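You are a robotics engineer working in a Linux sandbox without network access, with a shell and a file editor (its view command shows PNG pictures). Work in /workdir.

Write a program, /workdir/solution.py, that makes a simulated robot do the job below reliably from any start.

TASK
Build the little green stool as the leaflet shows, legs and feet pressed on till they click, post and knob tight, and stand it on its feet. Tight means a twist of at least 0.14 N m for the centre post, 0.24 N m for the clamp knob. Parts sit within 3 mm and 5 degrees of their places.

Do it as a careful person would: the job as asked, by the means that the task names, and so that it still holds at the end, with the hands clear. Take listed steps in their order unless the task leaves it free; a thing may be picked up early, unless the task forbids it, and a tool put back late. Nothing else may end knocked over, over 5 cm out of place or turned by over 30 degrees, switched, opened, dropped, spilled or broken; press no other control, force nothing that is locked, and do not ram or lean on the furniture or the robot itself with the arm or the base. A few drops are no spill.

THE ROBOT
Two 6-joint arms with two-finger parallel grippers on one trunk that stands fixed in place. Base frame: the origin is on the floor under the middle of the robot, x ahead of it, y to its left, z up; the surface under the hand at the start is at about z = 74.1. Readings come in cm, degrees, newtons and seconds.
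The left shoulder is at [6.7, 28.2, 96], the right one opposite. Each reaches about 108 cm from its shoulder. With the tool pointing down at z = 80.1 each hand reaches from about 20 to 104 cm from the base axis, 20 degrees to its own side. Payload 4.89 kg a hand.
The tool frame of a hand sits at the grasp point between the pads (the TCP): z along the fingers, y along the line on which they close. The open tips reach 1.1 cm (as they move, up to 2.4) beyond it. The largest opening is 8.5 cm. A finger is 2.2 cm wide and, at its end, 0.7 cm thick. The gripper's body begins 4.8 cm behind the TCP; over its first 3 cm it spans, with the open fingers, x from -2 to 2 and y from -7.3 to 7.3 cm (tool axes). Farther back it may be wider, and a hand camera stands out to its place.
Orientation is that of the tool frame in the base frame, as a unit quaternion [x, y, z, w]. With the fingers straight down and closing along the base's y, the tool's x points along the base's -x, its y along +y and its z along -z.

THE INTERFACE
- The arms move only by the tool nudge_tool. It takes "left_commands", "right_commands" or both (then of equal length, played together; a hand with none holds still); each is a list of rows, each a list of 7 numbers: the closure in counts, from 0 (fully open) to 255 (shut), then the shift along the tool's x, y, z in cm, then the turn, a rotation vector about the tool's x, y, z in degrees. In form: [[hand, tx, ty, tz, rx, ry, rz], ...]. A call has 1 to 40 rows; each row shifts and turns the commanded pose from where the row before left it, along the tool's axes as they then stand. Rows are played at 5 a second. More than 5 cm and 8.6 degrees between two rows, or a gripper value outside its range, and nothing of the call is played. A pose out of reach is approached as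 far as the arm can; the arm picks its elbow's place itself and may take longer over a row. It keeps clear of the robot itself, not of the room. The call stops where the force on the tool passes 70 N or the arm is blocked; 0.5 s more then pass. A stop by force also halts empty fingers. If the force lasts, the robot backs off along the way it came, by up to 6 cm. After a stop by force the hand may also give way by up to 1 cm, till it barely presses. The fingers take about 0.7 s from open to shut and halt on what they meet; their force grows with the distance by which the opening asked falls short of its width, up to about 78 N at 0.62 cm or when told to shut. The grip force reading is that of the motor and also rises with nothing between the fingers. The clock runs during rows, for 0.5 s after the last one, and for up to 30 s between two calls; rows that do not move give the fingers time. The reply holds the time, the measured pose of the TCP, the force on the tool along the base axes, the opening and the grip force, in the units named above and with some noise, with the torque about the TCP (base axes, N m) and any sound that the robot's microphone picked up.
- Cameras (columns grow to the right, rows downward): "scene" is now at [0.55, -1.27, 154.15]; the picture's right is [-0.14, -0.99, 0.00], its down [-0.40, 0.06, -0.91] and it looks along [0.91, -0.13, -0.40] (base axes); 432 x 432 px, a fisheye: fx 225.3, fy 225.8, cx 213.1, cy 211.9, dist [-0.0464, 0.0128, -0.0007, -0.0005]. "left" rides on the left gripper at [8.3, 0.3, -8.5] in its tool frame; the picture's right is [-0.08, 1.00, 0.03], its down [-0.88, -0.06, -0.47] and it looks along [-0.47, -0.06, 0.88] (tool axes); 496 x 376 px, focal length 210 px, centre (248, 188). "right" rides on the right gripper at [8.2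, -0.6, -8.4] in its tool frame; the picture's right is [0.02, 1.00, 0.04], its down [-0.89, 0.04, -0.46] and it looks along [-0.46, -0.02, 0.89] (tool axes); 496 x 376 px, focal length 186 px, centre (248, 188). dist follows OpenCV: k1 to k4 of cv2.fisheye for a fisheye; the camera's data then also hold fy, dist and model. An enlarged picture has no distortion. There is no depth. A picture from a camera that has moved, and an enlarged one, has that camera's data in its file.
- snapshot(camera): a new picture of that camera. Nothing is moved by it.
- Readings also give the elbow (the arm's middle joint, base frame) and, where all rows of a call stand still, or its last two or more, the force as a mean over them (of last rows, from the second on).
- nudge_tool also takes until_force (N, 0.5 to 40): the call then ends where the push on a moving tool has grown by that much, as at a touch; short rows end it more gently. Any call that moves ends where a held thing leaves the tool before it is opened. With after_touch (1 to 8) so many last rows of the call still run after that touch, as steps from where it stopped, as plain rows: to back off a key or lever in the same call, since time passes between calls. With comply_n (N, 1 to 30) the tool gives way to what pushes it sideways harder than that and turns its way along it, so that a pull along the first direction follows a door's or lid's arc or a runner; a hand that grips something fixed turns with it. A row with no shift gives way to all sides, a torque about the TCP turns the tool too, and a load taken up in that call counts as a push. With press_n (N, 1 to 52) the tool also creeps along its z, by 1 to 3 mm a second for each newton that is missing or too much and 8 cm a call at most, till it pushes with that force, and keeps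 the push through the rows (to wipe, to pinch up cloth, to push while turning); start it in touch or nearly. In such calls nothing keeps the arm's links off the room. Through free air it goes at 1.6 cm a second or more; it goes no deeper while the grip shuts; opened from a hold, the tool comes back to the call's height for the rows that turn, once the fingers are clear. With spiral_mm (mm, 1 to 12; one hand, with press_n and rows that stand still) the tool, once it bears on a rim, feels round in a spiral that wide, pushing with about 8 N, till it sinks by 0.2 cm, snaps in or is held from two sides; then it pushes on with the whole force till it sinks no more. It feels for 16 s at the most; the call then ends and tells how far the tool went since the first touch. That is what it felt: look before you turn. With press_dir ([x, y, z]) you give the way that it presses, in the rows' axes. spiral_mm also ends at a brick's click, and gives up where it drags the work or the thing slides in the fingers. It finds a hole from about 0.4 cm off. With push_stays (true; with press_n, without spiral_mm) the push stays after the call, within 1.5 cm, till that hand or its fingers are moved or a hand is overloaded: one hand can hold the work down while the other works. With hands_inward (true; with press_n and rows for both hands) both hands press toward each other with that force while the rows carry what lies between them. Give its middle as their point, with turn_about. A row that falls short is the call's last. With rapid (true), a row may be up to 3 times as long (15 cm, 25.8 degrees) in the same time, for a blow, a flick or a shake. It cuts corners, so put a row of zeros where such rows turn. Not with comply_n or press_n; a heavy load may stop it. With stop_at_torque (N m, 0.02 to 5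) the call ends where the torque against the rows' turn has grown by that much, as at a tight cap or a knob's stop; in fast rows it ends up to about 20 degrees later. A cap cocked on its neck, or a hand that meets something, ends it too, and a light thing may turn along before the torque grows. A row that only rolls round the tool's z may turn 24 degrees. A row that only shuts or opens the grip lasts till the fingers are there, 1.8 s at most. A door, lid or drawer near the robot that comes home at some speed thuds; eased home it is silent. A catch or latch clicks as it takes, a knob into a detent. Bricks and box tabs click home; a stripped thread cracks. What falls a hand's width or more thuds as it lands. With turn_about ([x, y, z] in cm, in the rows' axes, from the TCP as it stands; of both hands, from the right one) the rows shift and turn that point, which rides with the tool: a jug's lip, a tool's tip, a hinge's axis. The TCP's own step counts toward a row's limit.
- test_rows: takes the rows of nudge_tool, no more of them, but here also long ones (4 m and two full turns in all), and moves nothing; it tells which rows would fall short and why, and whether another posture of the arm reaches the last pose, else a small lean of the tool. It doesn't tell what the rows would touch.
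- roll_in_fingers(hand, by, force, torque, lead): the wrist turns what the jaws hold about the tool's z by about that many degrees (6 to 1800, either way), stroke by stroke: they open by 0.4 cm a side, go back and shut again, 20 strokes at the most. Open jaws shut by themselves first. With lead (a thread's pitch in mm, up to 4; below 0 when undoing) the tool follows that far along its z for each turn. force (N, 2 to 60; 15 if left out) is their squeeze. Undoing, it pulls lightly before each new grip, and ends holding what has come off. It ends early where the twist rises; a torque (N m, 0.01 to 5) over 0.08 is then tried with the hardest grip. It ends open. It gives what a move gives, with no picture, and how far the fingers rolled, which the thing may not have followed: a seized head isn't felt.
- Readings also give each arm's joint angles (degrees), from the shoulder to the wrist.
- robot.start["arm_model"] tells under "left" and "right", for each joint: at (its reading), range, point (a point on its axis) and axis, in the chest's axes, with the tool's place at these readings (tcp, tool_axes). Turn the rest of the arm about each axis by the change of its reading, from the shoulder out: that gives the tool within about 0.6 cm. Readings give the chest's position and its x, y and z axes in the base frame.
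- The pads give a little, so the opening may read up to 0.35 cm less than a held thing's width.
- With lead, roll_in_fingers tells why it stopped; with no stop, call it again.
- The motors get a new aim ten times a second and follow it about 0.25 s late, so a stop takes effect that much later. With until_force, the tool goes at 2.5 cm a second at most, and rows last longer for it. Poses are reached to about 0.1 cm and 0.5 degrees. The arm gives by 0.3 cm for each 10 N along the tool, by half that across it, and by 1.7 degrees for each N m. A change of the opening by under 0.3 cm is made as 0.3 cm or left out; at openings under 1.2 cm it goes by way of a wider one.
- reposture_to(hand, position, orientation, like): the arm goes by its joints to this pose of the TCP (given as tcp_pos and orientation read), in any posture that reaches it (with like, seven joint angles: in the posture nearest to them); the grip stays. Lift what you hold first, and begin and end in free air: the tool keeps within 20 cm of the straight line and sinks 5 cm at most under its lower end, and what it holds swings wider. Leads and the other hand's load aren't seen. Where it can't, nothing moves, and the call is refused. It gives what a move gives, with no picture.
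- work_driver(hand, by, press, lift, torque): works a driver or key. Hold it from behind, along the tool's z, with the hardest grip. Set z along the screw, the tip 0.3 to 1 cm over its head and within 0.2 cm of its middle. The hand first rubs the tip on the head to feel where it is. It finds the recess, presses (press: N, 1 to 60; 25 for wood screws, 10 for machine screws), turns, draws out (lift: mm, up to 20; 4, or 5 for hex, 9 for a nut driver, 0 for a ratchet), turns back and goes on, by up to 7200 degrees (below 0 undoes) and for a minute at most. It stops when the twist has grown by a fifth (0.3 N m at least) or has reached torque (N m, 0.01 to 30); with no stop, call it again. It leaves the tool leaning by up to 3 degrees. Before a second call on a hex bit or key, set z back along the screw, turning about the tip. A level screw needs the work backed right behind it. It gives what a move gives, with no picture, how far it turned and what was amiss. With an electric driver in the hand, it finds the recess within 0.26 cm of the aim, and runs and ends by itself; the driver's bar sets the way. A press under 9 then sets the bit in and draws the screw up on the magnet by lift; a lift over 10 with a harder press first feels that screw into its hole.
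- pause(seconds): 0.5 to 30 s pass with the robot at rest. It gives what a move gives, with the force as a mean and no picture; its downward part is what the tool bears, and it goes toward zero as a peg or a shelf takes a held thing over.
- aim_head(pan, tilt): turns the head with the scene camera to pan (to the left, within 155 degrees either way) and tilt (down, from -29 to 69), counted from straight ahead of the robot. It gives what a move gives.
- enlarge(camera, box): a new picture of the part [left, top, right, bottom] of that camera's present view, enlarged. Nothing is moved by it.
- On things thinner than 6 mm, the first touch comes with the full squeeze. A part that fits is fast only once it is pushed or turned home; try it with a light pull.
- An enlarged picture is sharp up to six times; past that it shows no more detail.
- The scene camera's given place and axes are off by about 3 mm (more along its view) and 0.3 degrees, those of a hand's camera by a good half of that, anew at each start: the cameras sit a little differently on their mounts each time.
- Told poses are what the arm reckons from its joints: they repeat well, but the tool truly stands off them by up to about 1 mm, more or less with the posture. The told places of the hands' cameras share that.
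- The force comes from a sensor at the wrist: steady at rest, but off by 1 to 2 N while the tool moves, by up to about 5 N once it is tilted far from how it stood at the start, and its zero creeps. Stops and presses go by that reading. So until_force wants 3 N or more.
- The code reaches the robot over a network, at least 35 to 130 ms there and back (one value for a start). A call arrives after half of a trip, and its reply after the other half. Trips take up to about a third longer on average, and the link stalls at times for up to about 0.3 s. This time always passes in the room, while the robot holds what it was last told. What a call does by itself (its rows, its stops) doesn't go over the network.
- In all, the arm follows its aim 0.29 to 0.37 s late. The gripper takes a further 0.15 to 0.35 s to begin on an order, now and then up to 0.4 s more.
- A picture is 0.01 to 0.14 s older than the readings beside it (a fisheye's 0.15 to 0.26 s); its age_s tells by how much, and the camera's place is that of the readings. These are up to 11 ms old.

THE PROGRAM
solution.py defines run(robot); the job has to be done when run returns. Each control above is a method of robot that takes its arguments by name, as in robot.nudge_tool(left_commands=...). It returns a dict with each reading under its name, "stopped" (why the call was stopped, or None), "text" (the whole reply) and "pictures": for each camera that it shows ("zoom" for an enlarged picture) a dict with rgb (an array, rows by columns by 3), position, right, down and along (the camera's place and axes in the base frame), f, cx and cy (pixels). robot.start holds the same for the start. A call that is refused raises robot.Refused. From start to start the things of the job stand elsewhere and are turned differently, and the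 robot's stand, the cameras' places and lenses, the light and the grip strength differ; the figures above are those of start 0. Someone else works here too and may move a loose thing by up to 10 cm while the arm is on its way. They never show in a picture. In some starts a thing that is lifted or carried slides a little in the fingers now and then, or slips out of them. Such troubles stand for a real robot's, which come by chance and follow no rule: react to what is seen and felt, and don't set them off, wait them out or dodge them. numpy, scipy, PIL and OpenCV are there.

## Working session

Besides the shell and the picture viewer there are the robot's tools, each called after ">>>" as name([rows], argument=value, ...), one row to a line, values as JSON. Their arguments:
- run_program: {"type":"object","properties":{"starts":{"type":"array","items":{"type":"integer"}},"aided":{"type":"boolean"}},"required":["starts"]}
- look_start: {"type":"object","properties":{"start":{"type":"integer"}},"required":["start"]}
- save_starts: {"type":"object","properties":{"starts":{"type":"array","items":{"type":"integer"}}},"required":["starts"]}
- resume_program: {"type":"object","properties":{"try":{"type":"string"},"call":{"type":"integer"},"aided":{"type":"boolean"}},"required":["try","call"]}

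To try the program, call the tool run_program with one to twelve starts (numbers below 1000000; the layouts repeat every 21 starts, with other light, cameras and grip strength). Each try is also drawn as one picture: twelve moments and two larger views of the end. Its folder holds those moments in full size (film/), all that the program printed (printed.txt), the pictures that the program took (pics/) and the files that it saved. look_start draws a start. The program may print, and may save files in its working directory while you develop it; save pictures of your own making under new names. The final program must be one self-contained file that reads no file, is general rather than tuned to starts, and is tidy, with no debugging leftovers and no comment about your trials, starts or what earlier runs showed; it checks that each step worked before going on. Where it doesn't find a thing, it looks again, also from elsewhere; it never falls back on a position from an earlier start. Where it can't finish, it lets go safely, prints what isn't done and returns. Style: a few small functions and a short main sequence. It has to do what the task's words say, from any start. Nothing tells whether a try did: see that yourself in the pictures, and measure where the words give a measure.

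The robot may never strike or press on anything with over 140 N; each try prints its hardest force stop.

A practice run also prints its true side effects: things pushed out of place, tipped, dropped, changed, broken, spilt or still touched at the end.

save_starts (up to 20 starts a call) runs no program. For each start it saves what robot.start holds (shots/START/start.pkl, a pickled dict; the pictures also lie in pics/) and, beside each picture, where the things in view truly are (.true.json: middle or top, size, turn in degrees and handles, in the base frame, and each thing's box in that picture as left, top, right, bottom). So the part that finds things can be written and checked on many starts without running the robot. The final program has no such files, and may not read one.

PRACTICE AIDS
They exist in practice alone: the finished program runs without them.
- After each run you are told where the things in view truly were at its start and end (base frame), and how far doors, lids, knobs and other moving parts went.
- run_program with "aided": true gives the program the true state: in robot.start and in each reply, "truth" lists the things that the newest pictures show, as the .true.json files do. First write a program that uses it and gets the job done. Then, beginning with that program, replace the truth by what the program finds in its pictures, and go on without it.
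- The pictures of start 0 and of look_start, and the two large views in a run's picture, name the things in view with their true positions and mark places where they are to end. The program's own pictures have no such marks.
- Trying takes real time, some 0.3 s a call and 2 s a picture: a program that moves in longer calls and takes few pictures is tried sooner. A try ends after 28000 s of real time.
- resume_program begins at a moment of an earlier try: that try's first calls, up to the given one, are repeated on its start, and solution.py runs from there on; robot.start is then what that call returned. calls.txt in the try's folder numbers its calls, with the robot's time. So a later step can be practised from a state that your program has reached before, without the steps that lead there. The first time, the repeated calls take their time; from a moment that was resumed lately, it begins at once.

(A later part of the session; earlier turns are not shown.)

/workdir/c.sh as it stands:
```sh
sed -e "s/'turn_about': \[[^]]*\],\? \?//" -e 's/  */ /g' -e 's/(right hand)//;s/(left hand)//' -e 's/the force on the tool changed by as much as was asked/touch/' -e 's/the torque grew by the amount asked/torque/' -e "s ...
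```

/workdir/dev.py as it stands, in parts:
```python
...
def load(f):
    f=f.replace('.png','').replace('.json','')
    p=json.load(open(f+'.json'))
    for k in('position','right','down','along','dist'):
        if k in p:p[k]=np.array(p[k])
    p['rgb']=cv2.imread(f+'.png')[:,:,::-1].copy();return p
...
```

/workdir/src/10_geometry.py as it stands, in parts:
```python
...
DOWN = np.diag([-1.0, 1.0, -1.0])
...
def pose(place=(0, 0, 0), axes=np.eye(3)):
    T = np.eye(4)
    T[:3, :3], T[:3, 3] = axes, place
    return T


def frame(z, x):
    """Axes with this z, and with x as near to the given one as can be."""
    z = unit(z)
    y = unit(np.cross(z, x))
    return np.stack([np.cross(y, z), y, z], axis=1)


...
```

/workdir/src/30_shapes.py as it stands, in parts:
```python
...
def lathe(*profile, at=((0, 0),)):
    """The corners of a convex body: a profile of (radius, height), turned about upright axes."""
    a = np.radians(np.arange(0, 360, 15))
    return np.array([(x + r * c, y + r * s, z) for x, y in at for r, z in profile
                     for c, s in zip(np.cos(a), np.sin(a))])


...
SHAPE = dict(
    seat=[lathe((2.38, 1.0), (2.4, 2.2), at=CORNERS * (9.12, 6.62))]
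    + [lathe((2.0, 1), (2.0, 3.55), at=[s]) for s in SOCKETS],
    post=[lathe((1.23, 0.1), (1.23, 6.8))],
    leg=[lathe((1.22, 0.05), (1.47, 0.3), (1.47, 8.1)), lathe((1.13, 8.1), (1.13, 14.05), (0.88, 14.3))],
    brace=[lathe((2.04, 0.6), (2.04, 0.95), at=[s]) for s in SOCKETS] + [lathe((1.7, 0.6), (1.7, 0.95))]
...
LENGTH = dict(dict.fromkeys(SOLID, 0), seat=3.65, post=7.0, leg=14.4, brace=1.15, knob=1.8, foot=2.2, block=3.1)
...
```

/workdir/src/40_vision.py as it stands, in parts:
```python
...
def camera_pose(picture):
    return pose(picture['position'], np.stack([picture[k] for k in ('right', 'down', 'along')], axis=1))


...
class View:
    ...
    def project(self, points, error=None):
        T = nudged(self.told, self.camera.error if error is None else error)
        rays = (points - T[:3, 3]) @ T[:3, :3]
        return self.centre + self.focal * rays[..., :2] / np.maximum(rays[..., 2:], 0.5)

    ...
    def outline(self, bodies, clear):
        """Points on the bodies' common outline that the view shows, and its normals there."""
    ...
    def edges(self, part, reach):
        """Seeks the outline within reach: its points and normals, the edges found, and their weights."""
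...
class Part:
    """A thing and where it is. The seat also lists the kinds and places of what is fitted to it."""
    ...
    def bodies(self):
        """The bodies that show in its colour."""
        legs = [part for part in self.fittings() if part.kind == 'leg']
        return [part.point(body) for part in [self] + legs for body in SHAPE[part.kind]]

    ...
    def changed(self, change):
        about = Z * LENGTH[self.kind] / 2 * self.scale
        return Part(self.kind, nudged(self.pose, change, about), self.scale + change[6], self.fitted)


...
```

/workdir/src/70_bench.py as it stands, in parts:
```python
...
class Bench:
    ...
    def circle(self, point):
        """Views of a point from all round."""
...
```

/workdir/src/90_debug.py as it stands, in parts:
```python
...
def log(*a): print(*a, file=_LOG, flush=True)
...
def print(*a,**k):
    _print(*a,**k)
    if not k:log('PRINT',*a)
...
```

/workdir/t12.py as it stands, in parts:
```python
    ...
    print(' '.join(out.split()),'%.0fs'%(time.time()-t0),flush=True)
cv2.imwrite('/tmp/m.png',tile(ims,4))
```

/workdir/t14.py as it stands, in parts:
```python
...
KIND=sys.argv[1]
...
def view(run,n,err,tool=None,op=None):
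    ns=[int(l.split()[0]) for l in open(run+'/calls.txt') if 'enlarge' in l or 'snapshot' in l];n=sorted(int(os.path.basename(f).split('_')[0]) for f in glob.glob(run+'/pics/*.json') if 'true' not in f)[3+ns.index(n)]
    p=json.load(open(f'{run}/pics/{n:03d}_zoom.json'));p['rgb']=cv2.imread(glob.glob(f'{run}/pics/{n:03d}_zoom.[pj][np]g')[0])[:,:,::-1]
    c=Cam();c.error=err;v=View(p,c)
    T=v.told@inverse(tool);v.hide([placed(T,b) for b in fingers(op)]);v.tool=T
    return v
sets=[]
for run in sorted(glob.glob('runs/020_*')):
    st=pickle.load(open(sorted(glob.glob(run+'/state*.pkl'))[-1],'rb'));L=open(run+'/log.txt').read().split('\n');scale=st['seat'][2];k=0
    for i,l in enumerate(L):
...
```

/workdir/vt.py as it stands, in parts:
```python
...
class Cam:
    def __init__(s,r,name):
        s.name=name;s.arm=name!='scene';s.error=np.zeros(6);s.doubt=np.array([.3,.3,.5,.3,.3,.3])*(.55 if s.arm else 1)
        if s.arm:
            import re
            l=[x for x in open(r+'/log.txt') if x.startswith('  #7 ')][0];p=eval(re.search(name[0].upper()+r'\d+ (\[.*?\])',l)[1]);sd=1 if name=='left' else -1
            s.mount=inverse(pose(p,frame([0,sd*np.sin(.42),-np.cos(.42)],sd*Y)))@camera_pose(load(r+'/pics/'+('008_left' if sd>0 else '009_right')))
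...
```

>>> resume_program(try="020_start30", call=96, aided=true)

```text
start 30: the program ran to its end; ended at 331 s after 102 calls; force stops 0; side effects: ks post is still touched; picture: runs/021_start30/film.png
truly, at the start (base frame, cm): stool seat middle [81.9, -23.1, 76.2], turned -168.0 degrees; cross brace middle [83.4, -60.8, 76.3], turned -93.0 degrees; centre post middle [66.3, 17.1, 76.5], turned 40.0 degrees; stool leg middle [69.5, -3.3, 76.7], turned 167.0 degrees; stool leg middle [90.9, 0.0, 76.7], turned 130.0 degrees; stool leg middle [93.5, 10.2, 81.6], turned -3.0 degrees; stool leg middle [93.6, 17.6, 76.0], turned -57.0 degrees; clamp knob middle [65.1, -45.0, 76.1], turned -144.0 degrees; rubber foot middle [71.4, -39.1, 76.3], turned 93.0 degrees; rubber foot middle [60.1, -57.9, 76.3], turned -43.0 degrees; rubber foot middle [70.0, 7.3, 76.3], turned -24.0 degrees; rubber foot middle [57.8, -52.7, 76.0], turned 41.0 degrees; stool brace insert middle [74.7, -51.8, 75.1], turned -109.0 degrees; stool leg insert middle [76.9, 8.1, 76.0], turned -88.0 degrees
truly, at the end (base frame, cm): stool seat middle [77.6, -20.7, 76.2], turned -156.0 degrees; cross brace middle [83.4, -60.8, 76.3], turned -93.0 degrees; centre post middle [77.6, -20.7, 80.8], turned 140.0 degrees; stool leg middle [69.5, -3.3, 76.7], turned 167.0 degrees; stool leg middle [90.9, 0.0, 76.7], turned 130.0 degrees; stool leg middle [93.5, 10.2, 81.6], turned -3.0 degrees; stool leg middle [93.6, 17.6, 76.0], turned -57.0 degrees; clamp knob middle [65.1, -45.0, 76.1], turned -144.0 degrees; rubber foot middle [71.4, -39.1, 76.3], turned 93.0 degrees; rubber foot middle [70.0, 7.3, 76.3], turned -24.0 degrees; stool leg insert middle [76.9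, 8.1, 76.0], turned -88.0 degrees; stool leaflet middle [108.5, -22.1, 87.7], turned -94.0 degrees; stool brace insert middle [74.7, -51.8, 75.1], turned -109.0 degrees
after stroke ([154.0], [-156.0]) 77.5
-4 73:-0.09 69:-0.07 65:-0.05 61:-0.02([170.0], [-156.0]) 57:-0.02 53:-0.02 49:-0.02 45:-0.03([-174.0], [-156.0]) 41:-0.04 37:-0.03 33:-0.03 30:-0.03([-158.0], [-156.0])
2 31:0.02 33:0.03 35:0.01 37:0.03([-166.0], [-156.0]) 39:0.03 41:0.03 43:0.03 45:0.02([-174.0], [-156.0]) 47:0.04 49:0.03 51:0.03 53:0.03([178.0], [-156.0]) 55:0.03 57:0.04 59:0.03 61:0.03([170.0], [-156.0]) 63:0.04 65:0.05 67:0.07 69:0.08([162.0], [-156.0]) 71:0.09 73:0.10 75:0.12 77:0.13([154.0], [-156.0]) 79:0.15 81:0.17 83:0.17 85:0.18([147.0], [-156.0]) 87:0.19 89:0.19 91:0.19 92:0.55([140.0], [-156.0]) 94:0.68 96:0.66 98:0.58 100:0.57([140.0], [-156.0]) 102:0.58 104:0.46 106:0.45 108:0.56([140.0], [-156.0])
2 111:0.36 112:0.45 114:0.52 117:0.19([140.0], [-156.0]) 119:0.21 120:0.21 123:0.18 125:0.28([140.0], [-156.0]) 127:0.30 128:0.37 130:0.37 132:0.25([140.0], [-156.0])
```

```bash
cd /workdir && cat > t15.py <<'E'
src=open('t14.py').read();exec(src[:src.index('sets=[]')])
sets=[]
for run in sorted(glob.glob('runs/020_*')):
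    st=pickle.load(open(sorted(glob.glob(run+'/state*.pkl'))[-1],'rb'));L=open(run+'/log.txt').read().split('\n');scale=st['seat'][2]
    for i,l in enumerate(L):
        if l.startswith('=='):step=l.split()[1]
        m=re.match(r'LOAD %s \[(.*?)\] ax\[(.*?)\] q(\S+) ERR\[(.*?)\] tilt.* held \[(.*?)\] \[(.*?)\]'%KIND,l)
        if not m or float(m[3])<.33 or KIND=='leg' and step=='line_up':continue
        mid,ax,err,hp,ha=(np.array(m[k].split(),float) for k in (1,2,4,5,6))
        if ha[2]>-.97:continue
        n,h=[(int(x.split()[0][1:]),x.split()[2]) for x in L[i-3:i] if 'enlarge' in x][0]
        p=json.load(open(f'{run}/pics/000_{h}.json'))
        ns=[int(x.split()[0]) for x in open(run+'/calls.txt') if 'enlarge' in x or 'snapshot' in x]
        tcp=[re.search(h[0].upper()+r'\d+ (\[.*?\])',x) for x in L[:i]];tcp=np.array(eval([t for t in tcp if t][-1][1]))
        mount=pose(axes=DOWN.T@camera_pose(p)[:3,:3]);v=view(run,n,0,mount,0);R=v.tool[:3,:3];mount[:3,3]=R.T@(v.told[:3,3]-tcp)
        v=view(run,n,st['err'][1+(h=='right')],mount,2.5)
        sets.append((v,mid-err,ax,scale,run[9:]+' '+step))
print(len(sets))
def shape(q):
    if KIND=='post':return [lathe((q[0],q[1]),(q[2],q[3]))]
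    return [lathe((q[0],q[1]),(q[2],.3),(q[2],8.1)),lathe((q[3],8.1),(q[3],q[4]),(q[5],q[6]))]
q=np.array(eval(sys.argv[2]));q0=q.copy();N=len(q);D=np.zeros((len(sets),5))
def part(i,d):
    v,c,ax,scale,_=sets[i];return Part(KIND,pose(c,frame(ax,v.tool[:3,0]))@pose(-Z*LENGTH[KIND]/2*scale),scale).changed(np.r_[d,0,0])
for it in range(3):
    SHAPE[KIND]=shape(q);M=[sets[i][0].edges(part(i,D[i]),0.4)[1:] for i in range(len(sets))]
    def res(x,split=False):
        SHAPE[KIND]=shape(x[:N]);D=x[N:].reshape(-1,5)
        r=[((sets[i][0].project(np.vstack(part(i,D[i]).bodies()))@n.T).max(0)-(f*n).sum(1))*w*.15 if KIND=='post' else np.min(np.abs([(sets[i][0].project(b)@n.T).max(0)-(f*n).sum(1) for b in part(i,D[i]).bodies()]),0)*w*.15 for i,(n,f,w) in enumerate(M)]
        return r if split else np.concatenate(r+[(D/[.07,.07,.08,1,1]).ravel(),(x[:N]-q0)/.2])
    x=least_squares(res,np.r_[q,D.ravel()],loss='cauchy',max_nfev=10).x;q=x[:N];D=x[N:].reshape(-1,5)
    print(q,D.mean(0),D.std(0),np.median(np.abs(np.concatenate(res(x,1))))/.15)
ims=[]
for i in range(min(len(sets),20)):
    v=sets[i][0];im=np.clip(v.rgb[:,:,::-1]*1.3,0,255).astype('u1').copy()
    for u in v.project(v.outline(part(i,D[i]).bodies(),v.clear)[0]):cv2.circle(im,tuple(np.int32(u*8+4)),6,(255,0,255),-1,shift=3)
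    for u,w in zip(*M[i][1:]):
        if w>.3:cv2.circle(im,tuple(np.int32(u*8+4)),6,(0,255,255),-1,shift=3)
    ims.append(im[40:340,170:330])
cv2.imwrite('/tmp/m.png',np.vstack([np.hstack(ims[k:k+10]) for k in range(0,len(ims)-9,10)]))
E
time python t15.py leg "[1.22,0.05,1.47,1.13,14.05,.88,14.3]"; time python t15.py post "[1.27,0,1.27,7.0]"
```

```text
Traceback (most recent call last):
  File "/workdir/t15.py", line 15, in <module>
    mount=pose(axes=DOWN.T@camera_pose(p)[:3,:3]);v=view(run,n,0,mount,0);R=v.tool[:3,:3];mount[:3,3]=R.T@(v.told[:3,3]-tcp)
                                                    ~~~~^^^^^^^^^^^^^^^^^
  File "<string>", line 11, in view
  File "<string>", line 425, in hide
  File "<string>", line 421, in cover
  File "<string>", line 411, in project
  File "<string>", line 354, in nudged
TypeError: 'int' object is not subscriptable

real	0m0.522s
user	0m0.587s
sys	0m0.057s
Traceback (most recent call last):
  File "/workdir/t15.py", line 15, in <module>
    mount=pose(axes=DOWN.T@camera_pose(p)[:3,:3]);v=view(run,n,0,mount,0);R=v.tool[:3,:3];mount[:3,3]=R.T@(v.told[:3,3]-tcp)
                                                    ~~~~^^^^^^^^^^^^^^^^^
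  File "<string>", line 11, in view
  File "<string>", line 425, in hide
  File "<string>", line 421, in cover
  File "<string>", line 411, in project
  File "<string>", line 354, in nudged
TypeError: 'int' object is not subscriptable

real	0m0.436s
user	0m0.583s
sys	0m0.052s
```

View /tmp/m.png

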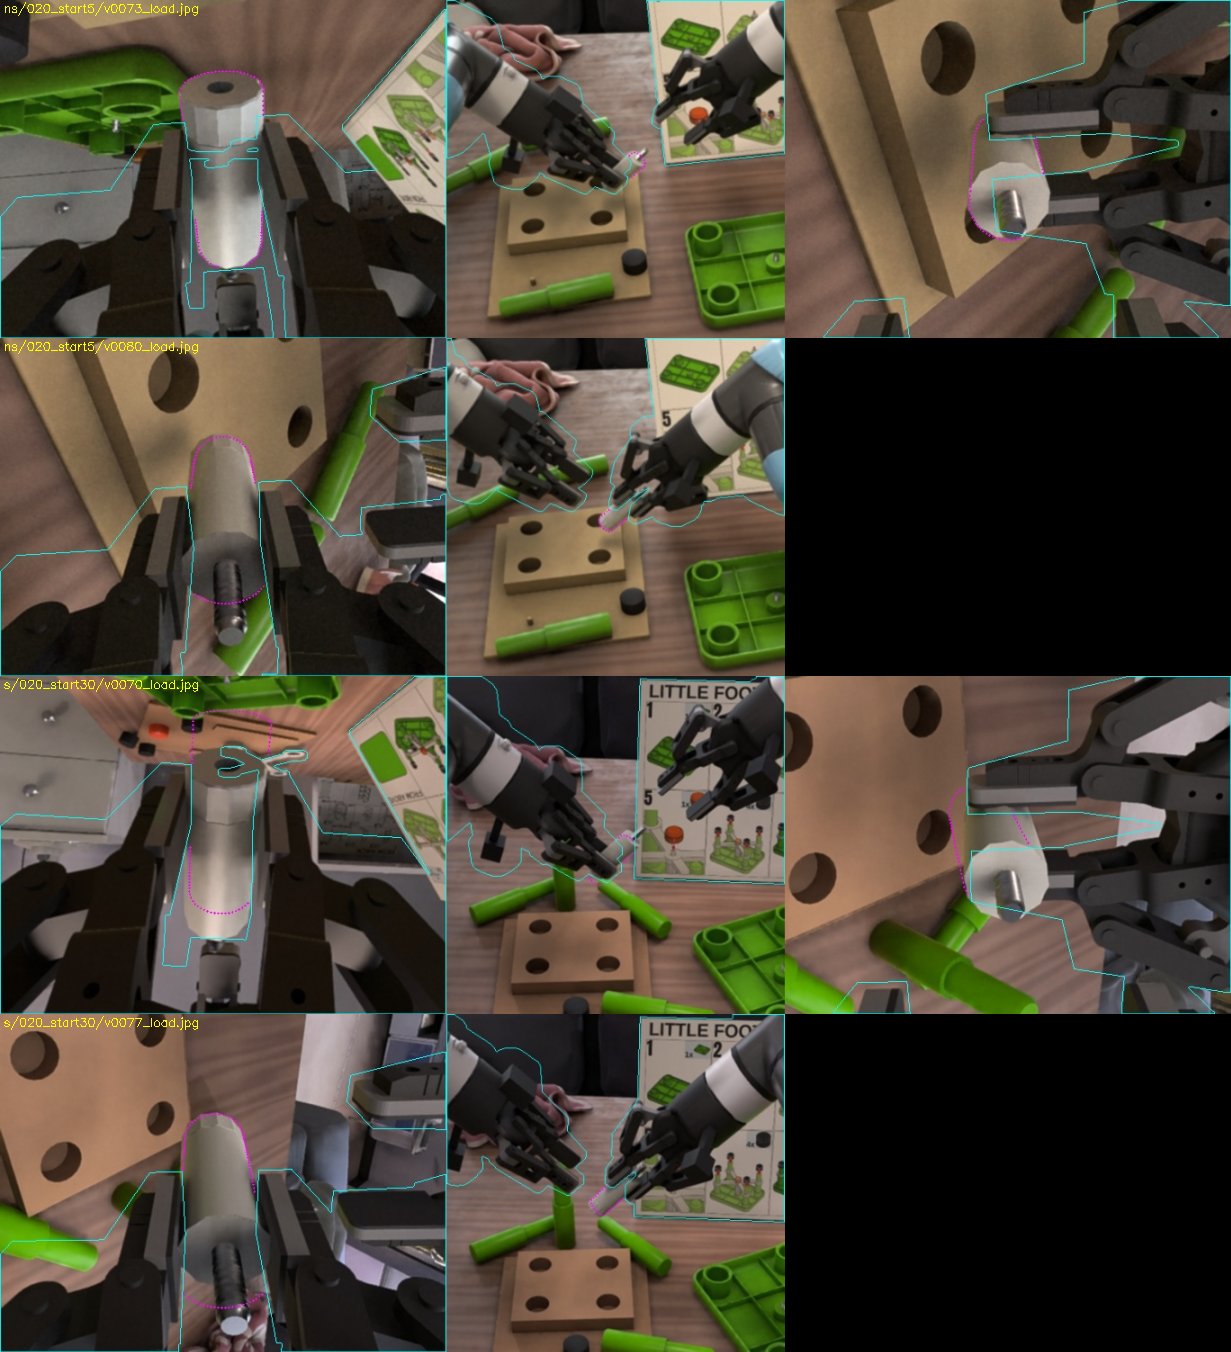

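```bash
cd /workdir && sed -i 's/view(run,n,0,mount,0)/view(run,n,np.zeros(6),mount,0)/' t15.py && rm /tmp/m.png; time python t15.py leg "[1.22,0.05,1.47,1.13,14.05,.88,14.3]"; time python t15.py post "[1.27,0,1.27,7.0]"
```

```text
27
[ 1.22  0.05  1.52  1.17 13.89  0.86 14.24] [ 0.01 -0.   -0.   -0.03 -0.42] [0.02 0.03 0.06 0.12 0.74] 0.36342978666467696
[ 1.22  0.05  1.52  1.14 13.91  0.87 14.22] [ 0.01 -0.    0.   -0.04 -0.45] [0.02 0.03 0.06 0.15 0.79] 0.35314199678815833
[ 1.22  0.05  1.53  1.14 13.91  0.87 14.23] [ 0.01 -0.   -0.   -0.04 -0.44] [0.02 0.03 0.06 0.15 0.79] 0.3291008294868618
20
[ 1.29 -0.12  0.67  7.48] [-0.    0.04  0.    0.36 -0.09] [0.09 0.04 0.03 0.56 1.01] 0.4728896902412802
[ 1.31 -0.12  0.73  7.41] [-0.01  0.04  0.01  0.49  0.01] [0.1  0.04 0.04 0.9  1.08] 0.28184180117156643
[ 1.29 -0.12  0.78  7.34] [ 0.    0.03  0.    0.52 -0.17] [0.11 0.04 0.03 1.02 1.21] 0.3034846447240511
real	0m12.471s
user	0m14.765s
sys	0m0.144s

real	0m7.283s
user	0m10.249s
sys	0m0.075s
```

View /tmp/m.png

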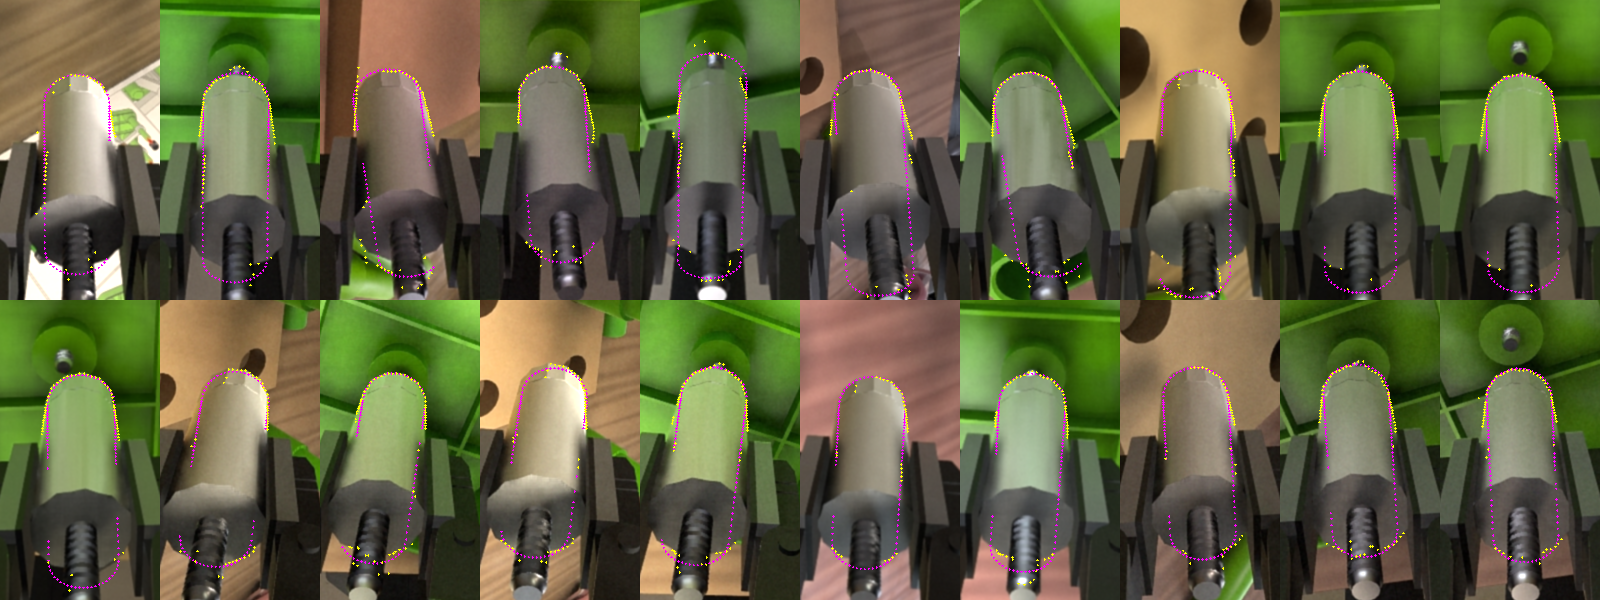

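```bash
cd /workdir && grep -h "out of reach\|blocked\|short" runs/02[0-9]*/log.txt runs/019*/log.txt | cut -c1-520 | head; sed -n 556,566p runs/020_start28/log.txt | sh c.sh 150; cat t12.py | head -60
```

```text
  #397 t714  L4 [77.18, -15.34, 86.78] F[-0.3, 0.2, -0.5] Mz-0.02 op5.11/0 q7=-0 left hand out of reach, approached as far as the arm can: row 2 (row 2: joint 3 at its end (1 is at the shoulder); short by 1.4 cm and 0.0 degrees)
LOAD brace [91.58 -4.31 78.13] ax[0.01 0.01 1. ] q0.56 ERR[ 0.08 -0.21 0.03] tilt1/0 yaw-0.6 held [0.58 0.07 3.08] [-0.34 0.01 -0.94]
== line_up real 905
 #384 t693 L10 [77.31, -14.94, 93.21] F[-0.2, -0.1, -1.0] Mz0.0 op3.31/87 q7=-58
LOAD brace [ 77.47 -15.36 90.69] ax[0.01 0.01 1. ] q0.50 ERR[ 0.07 -0.16 -0.01] tilt1/1 yaw-0.4 held [0.63 0.09 3.04] [-0.33 0.02 -0.94]
SEAT seat [ 77.33 -15.46 75.73] ax[0. 0. 1.] q0.64 ERR[-0.07 -0.06 -0.07] tilt0/0 yaw-0.2
from vt import *
import pickle
W=pickle.load(open('/tmp/W.pkl','rb'))
class Rb:start={}
g=Rig(Rb)
def put(a,T):g.state[a.name+'_tcp_pos']=T[:3,3];g.state[a.name+'_orientation']=Rotation.from_matrix(T[:3,:3]).as_quat()
def far(s):return max(np.linalg.norm(s.point([*k,0])[:2]-g.right.base[:2]) for k in SOCKETS)
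ims=[]
for r in RUNS:
    if sys.argv[1:] and r[-2:] not in sys.argv[1:]:continue
    t0=time.time();known=[Part(*p) for p in W[r][0]];out=r[-2:];marks=[]
    im=np.zeros((*GRID.shape[:2],3));im[...,0]=footprint(known[2].bodies())*90;im[...,2]=footprint([b for p in known[1:] if p.kind!='table' for b in p.solids()])*120+footprint([b for p in known[5:] for b in p.solids()])*120
    for a in g.arms:put(a,a.rest)
    for k in STEPS:
        for at in STEPS[k]:
            seat=known[0]
            if len(seat.fitted)<2 and far(seat)>86:
                _,arm,T,_=choose_grasp(g.arms,[seat],known,[]);put(arm,T);arm.held=gripped(seat,T);T2=choose_spot(arm,arm.held,T,known[1:]);put(arm,arm.rest)
                known[0]=seat=arm.held.carried(T2);arm.held=None;out+=f' >{far(seat):.0f}'
            places=[seat.place(a) for a in seat.vacant(k)]
            try:
                p,arm,T,w=choose_grasp(g.arms,[p for p in known if p.kind==k],known,places);known.remove(p);h=gripped(p,T);c=Obstacles(known).arm_cost(arm,[moved(T,.9*Z),backed(T,4),backed(T,7.5)],w)
                mode='' if can_fit(arm,h,places) else 'h' if second_grasps(h) else 'SET'
                if mode=='h' and len(marks)<2:
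                    put(arm,T);M=choose_meeting(arm,second_grasps(h)[0],seat,known[1:]);put(arm,arm.rest);marks.append(h.carried(M).middle)
                if k!='foot':out+=f" {k[0]}:{arm.name[0].upper()}{mode}"+(f"<{angle(T[:3,2],-Z):.0f}" if angle(T[:3,2],-Z)>8 else '')+(f"!{c:.1f}" if c>1.5 else '')+(f"w{w:.1f}" if w>6 else '')
            except Failed as e:out+=f" {k[0]}:NONE({e})"
            seat.fitted+=((k,at),)
    out+=' %.0fs'%(time.time()-t0);t0=time.time();im[...,1]=footprint(seat.solids())*70
    for q in range(2):
        try:arm,poses=choose_quarter_turn(g.arms,seat,known[1:])
        except Failed as e:out+=' FLIPNONE';break
        c=Obstacles(known[1:]).arm_cost(arm,poses,5)
        seat=settled(seat.carried(poses[-1]@inverse(poses[0])),known[2].middle[2]);out+=f" F{arm.name[0]} {arm.posture(poses[0])[0][1:].round()}{arm.posture(poses[-1])[0][1:].round()} c{c:.1f} up{seat.axis[2]:.2f}"
        cv2.drawContours(im,cv2.findContours(footprint([np.vstack(seat.solids())]).astype('u1'),cv2.RETR_LIST,1)[0],-1,[(0,255,255),(255,255,255)][q],1)
    for m in marks:cv2.circle(im,tuple(np.int32((m[:2]-GRID[0,0])*3)),4,(255,255,0),-1)
    ims.append(im.astype('u1').transpose(1,0,2)[::-1,::-1][20:].copy())
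    print(' '.join(out.split()),'%.0fs'%(time.time()-t0),flush=True)
cv2.imwrite('/tmp/m.png',tile(ims,4))
```

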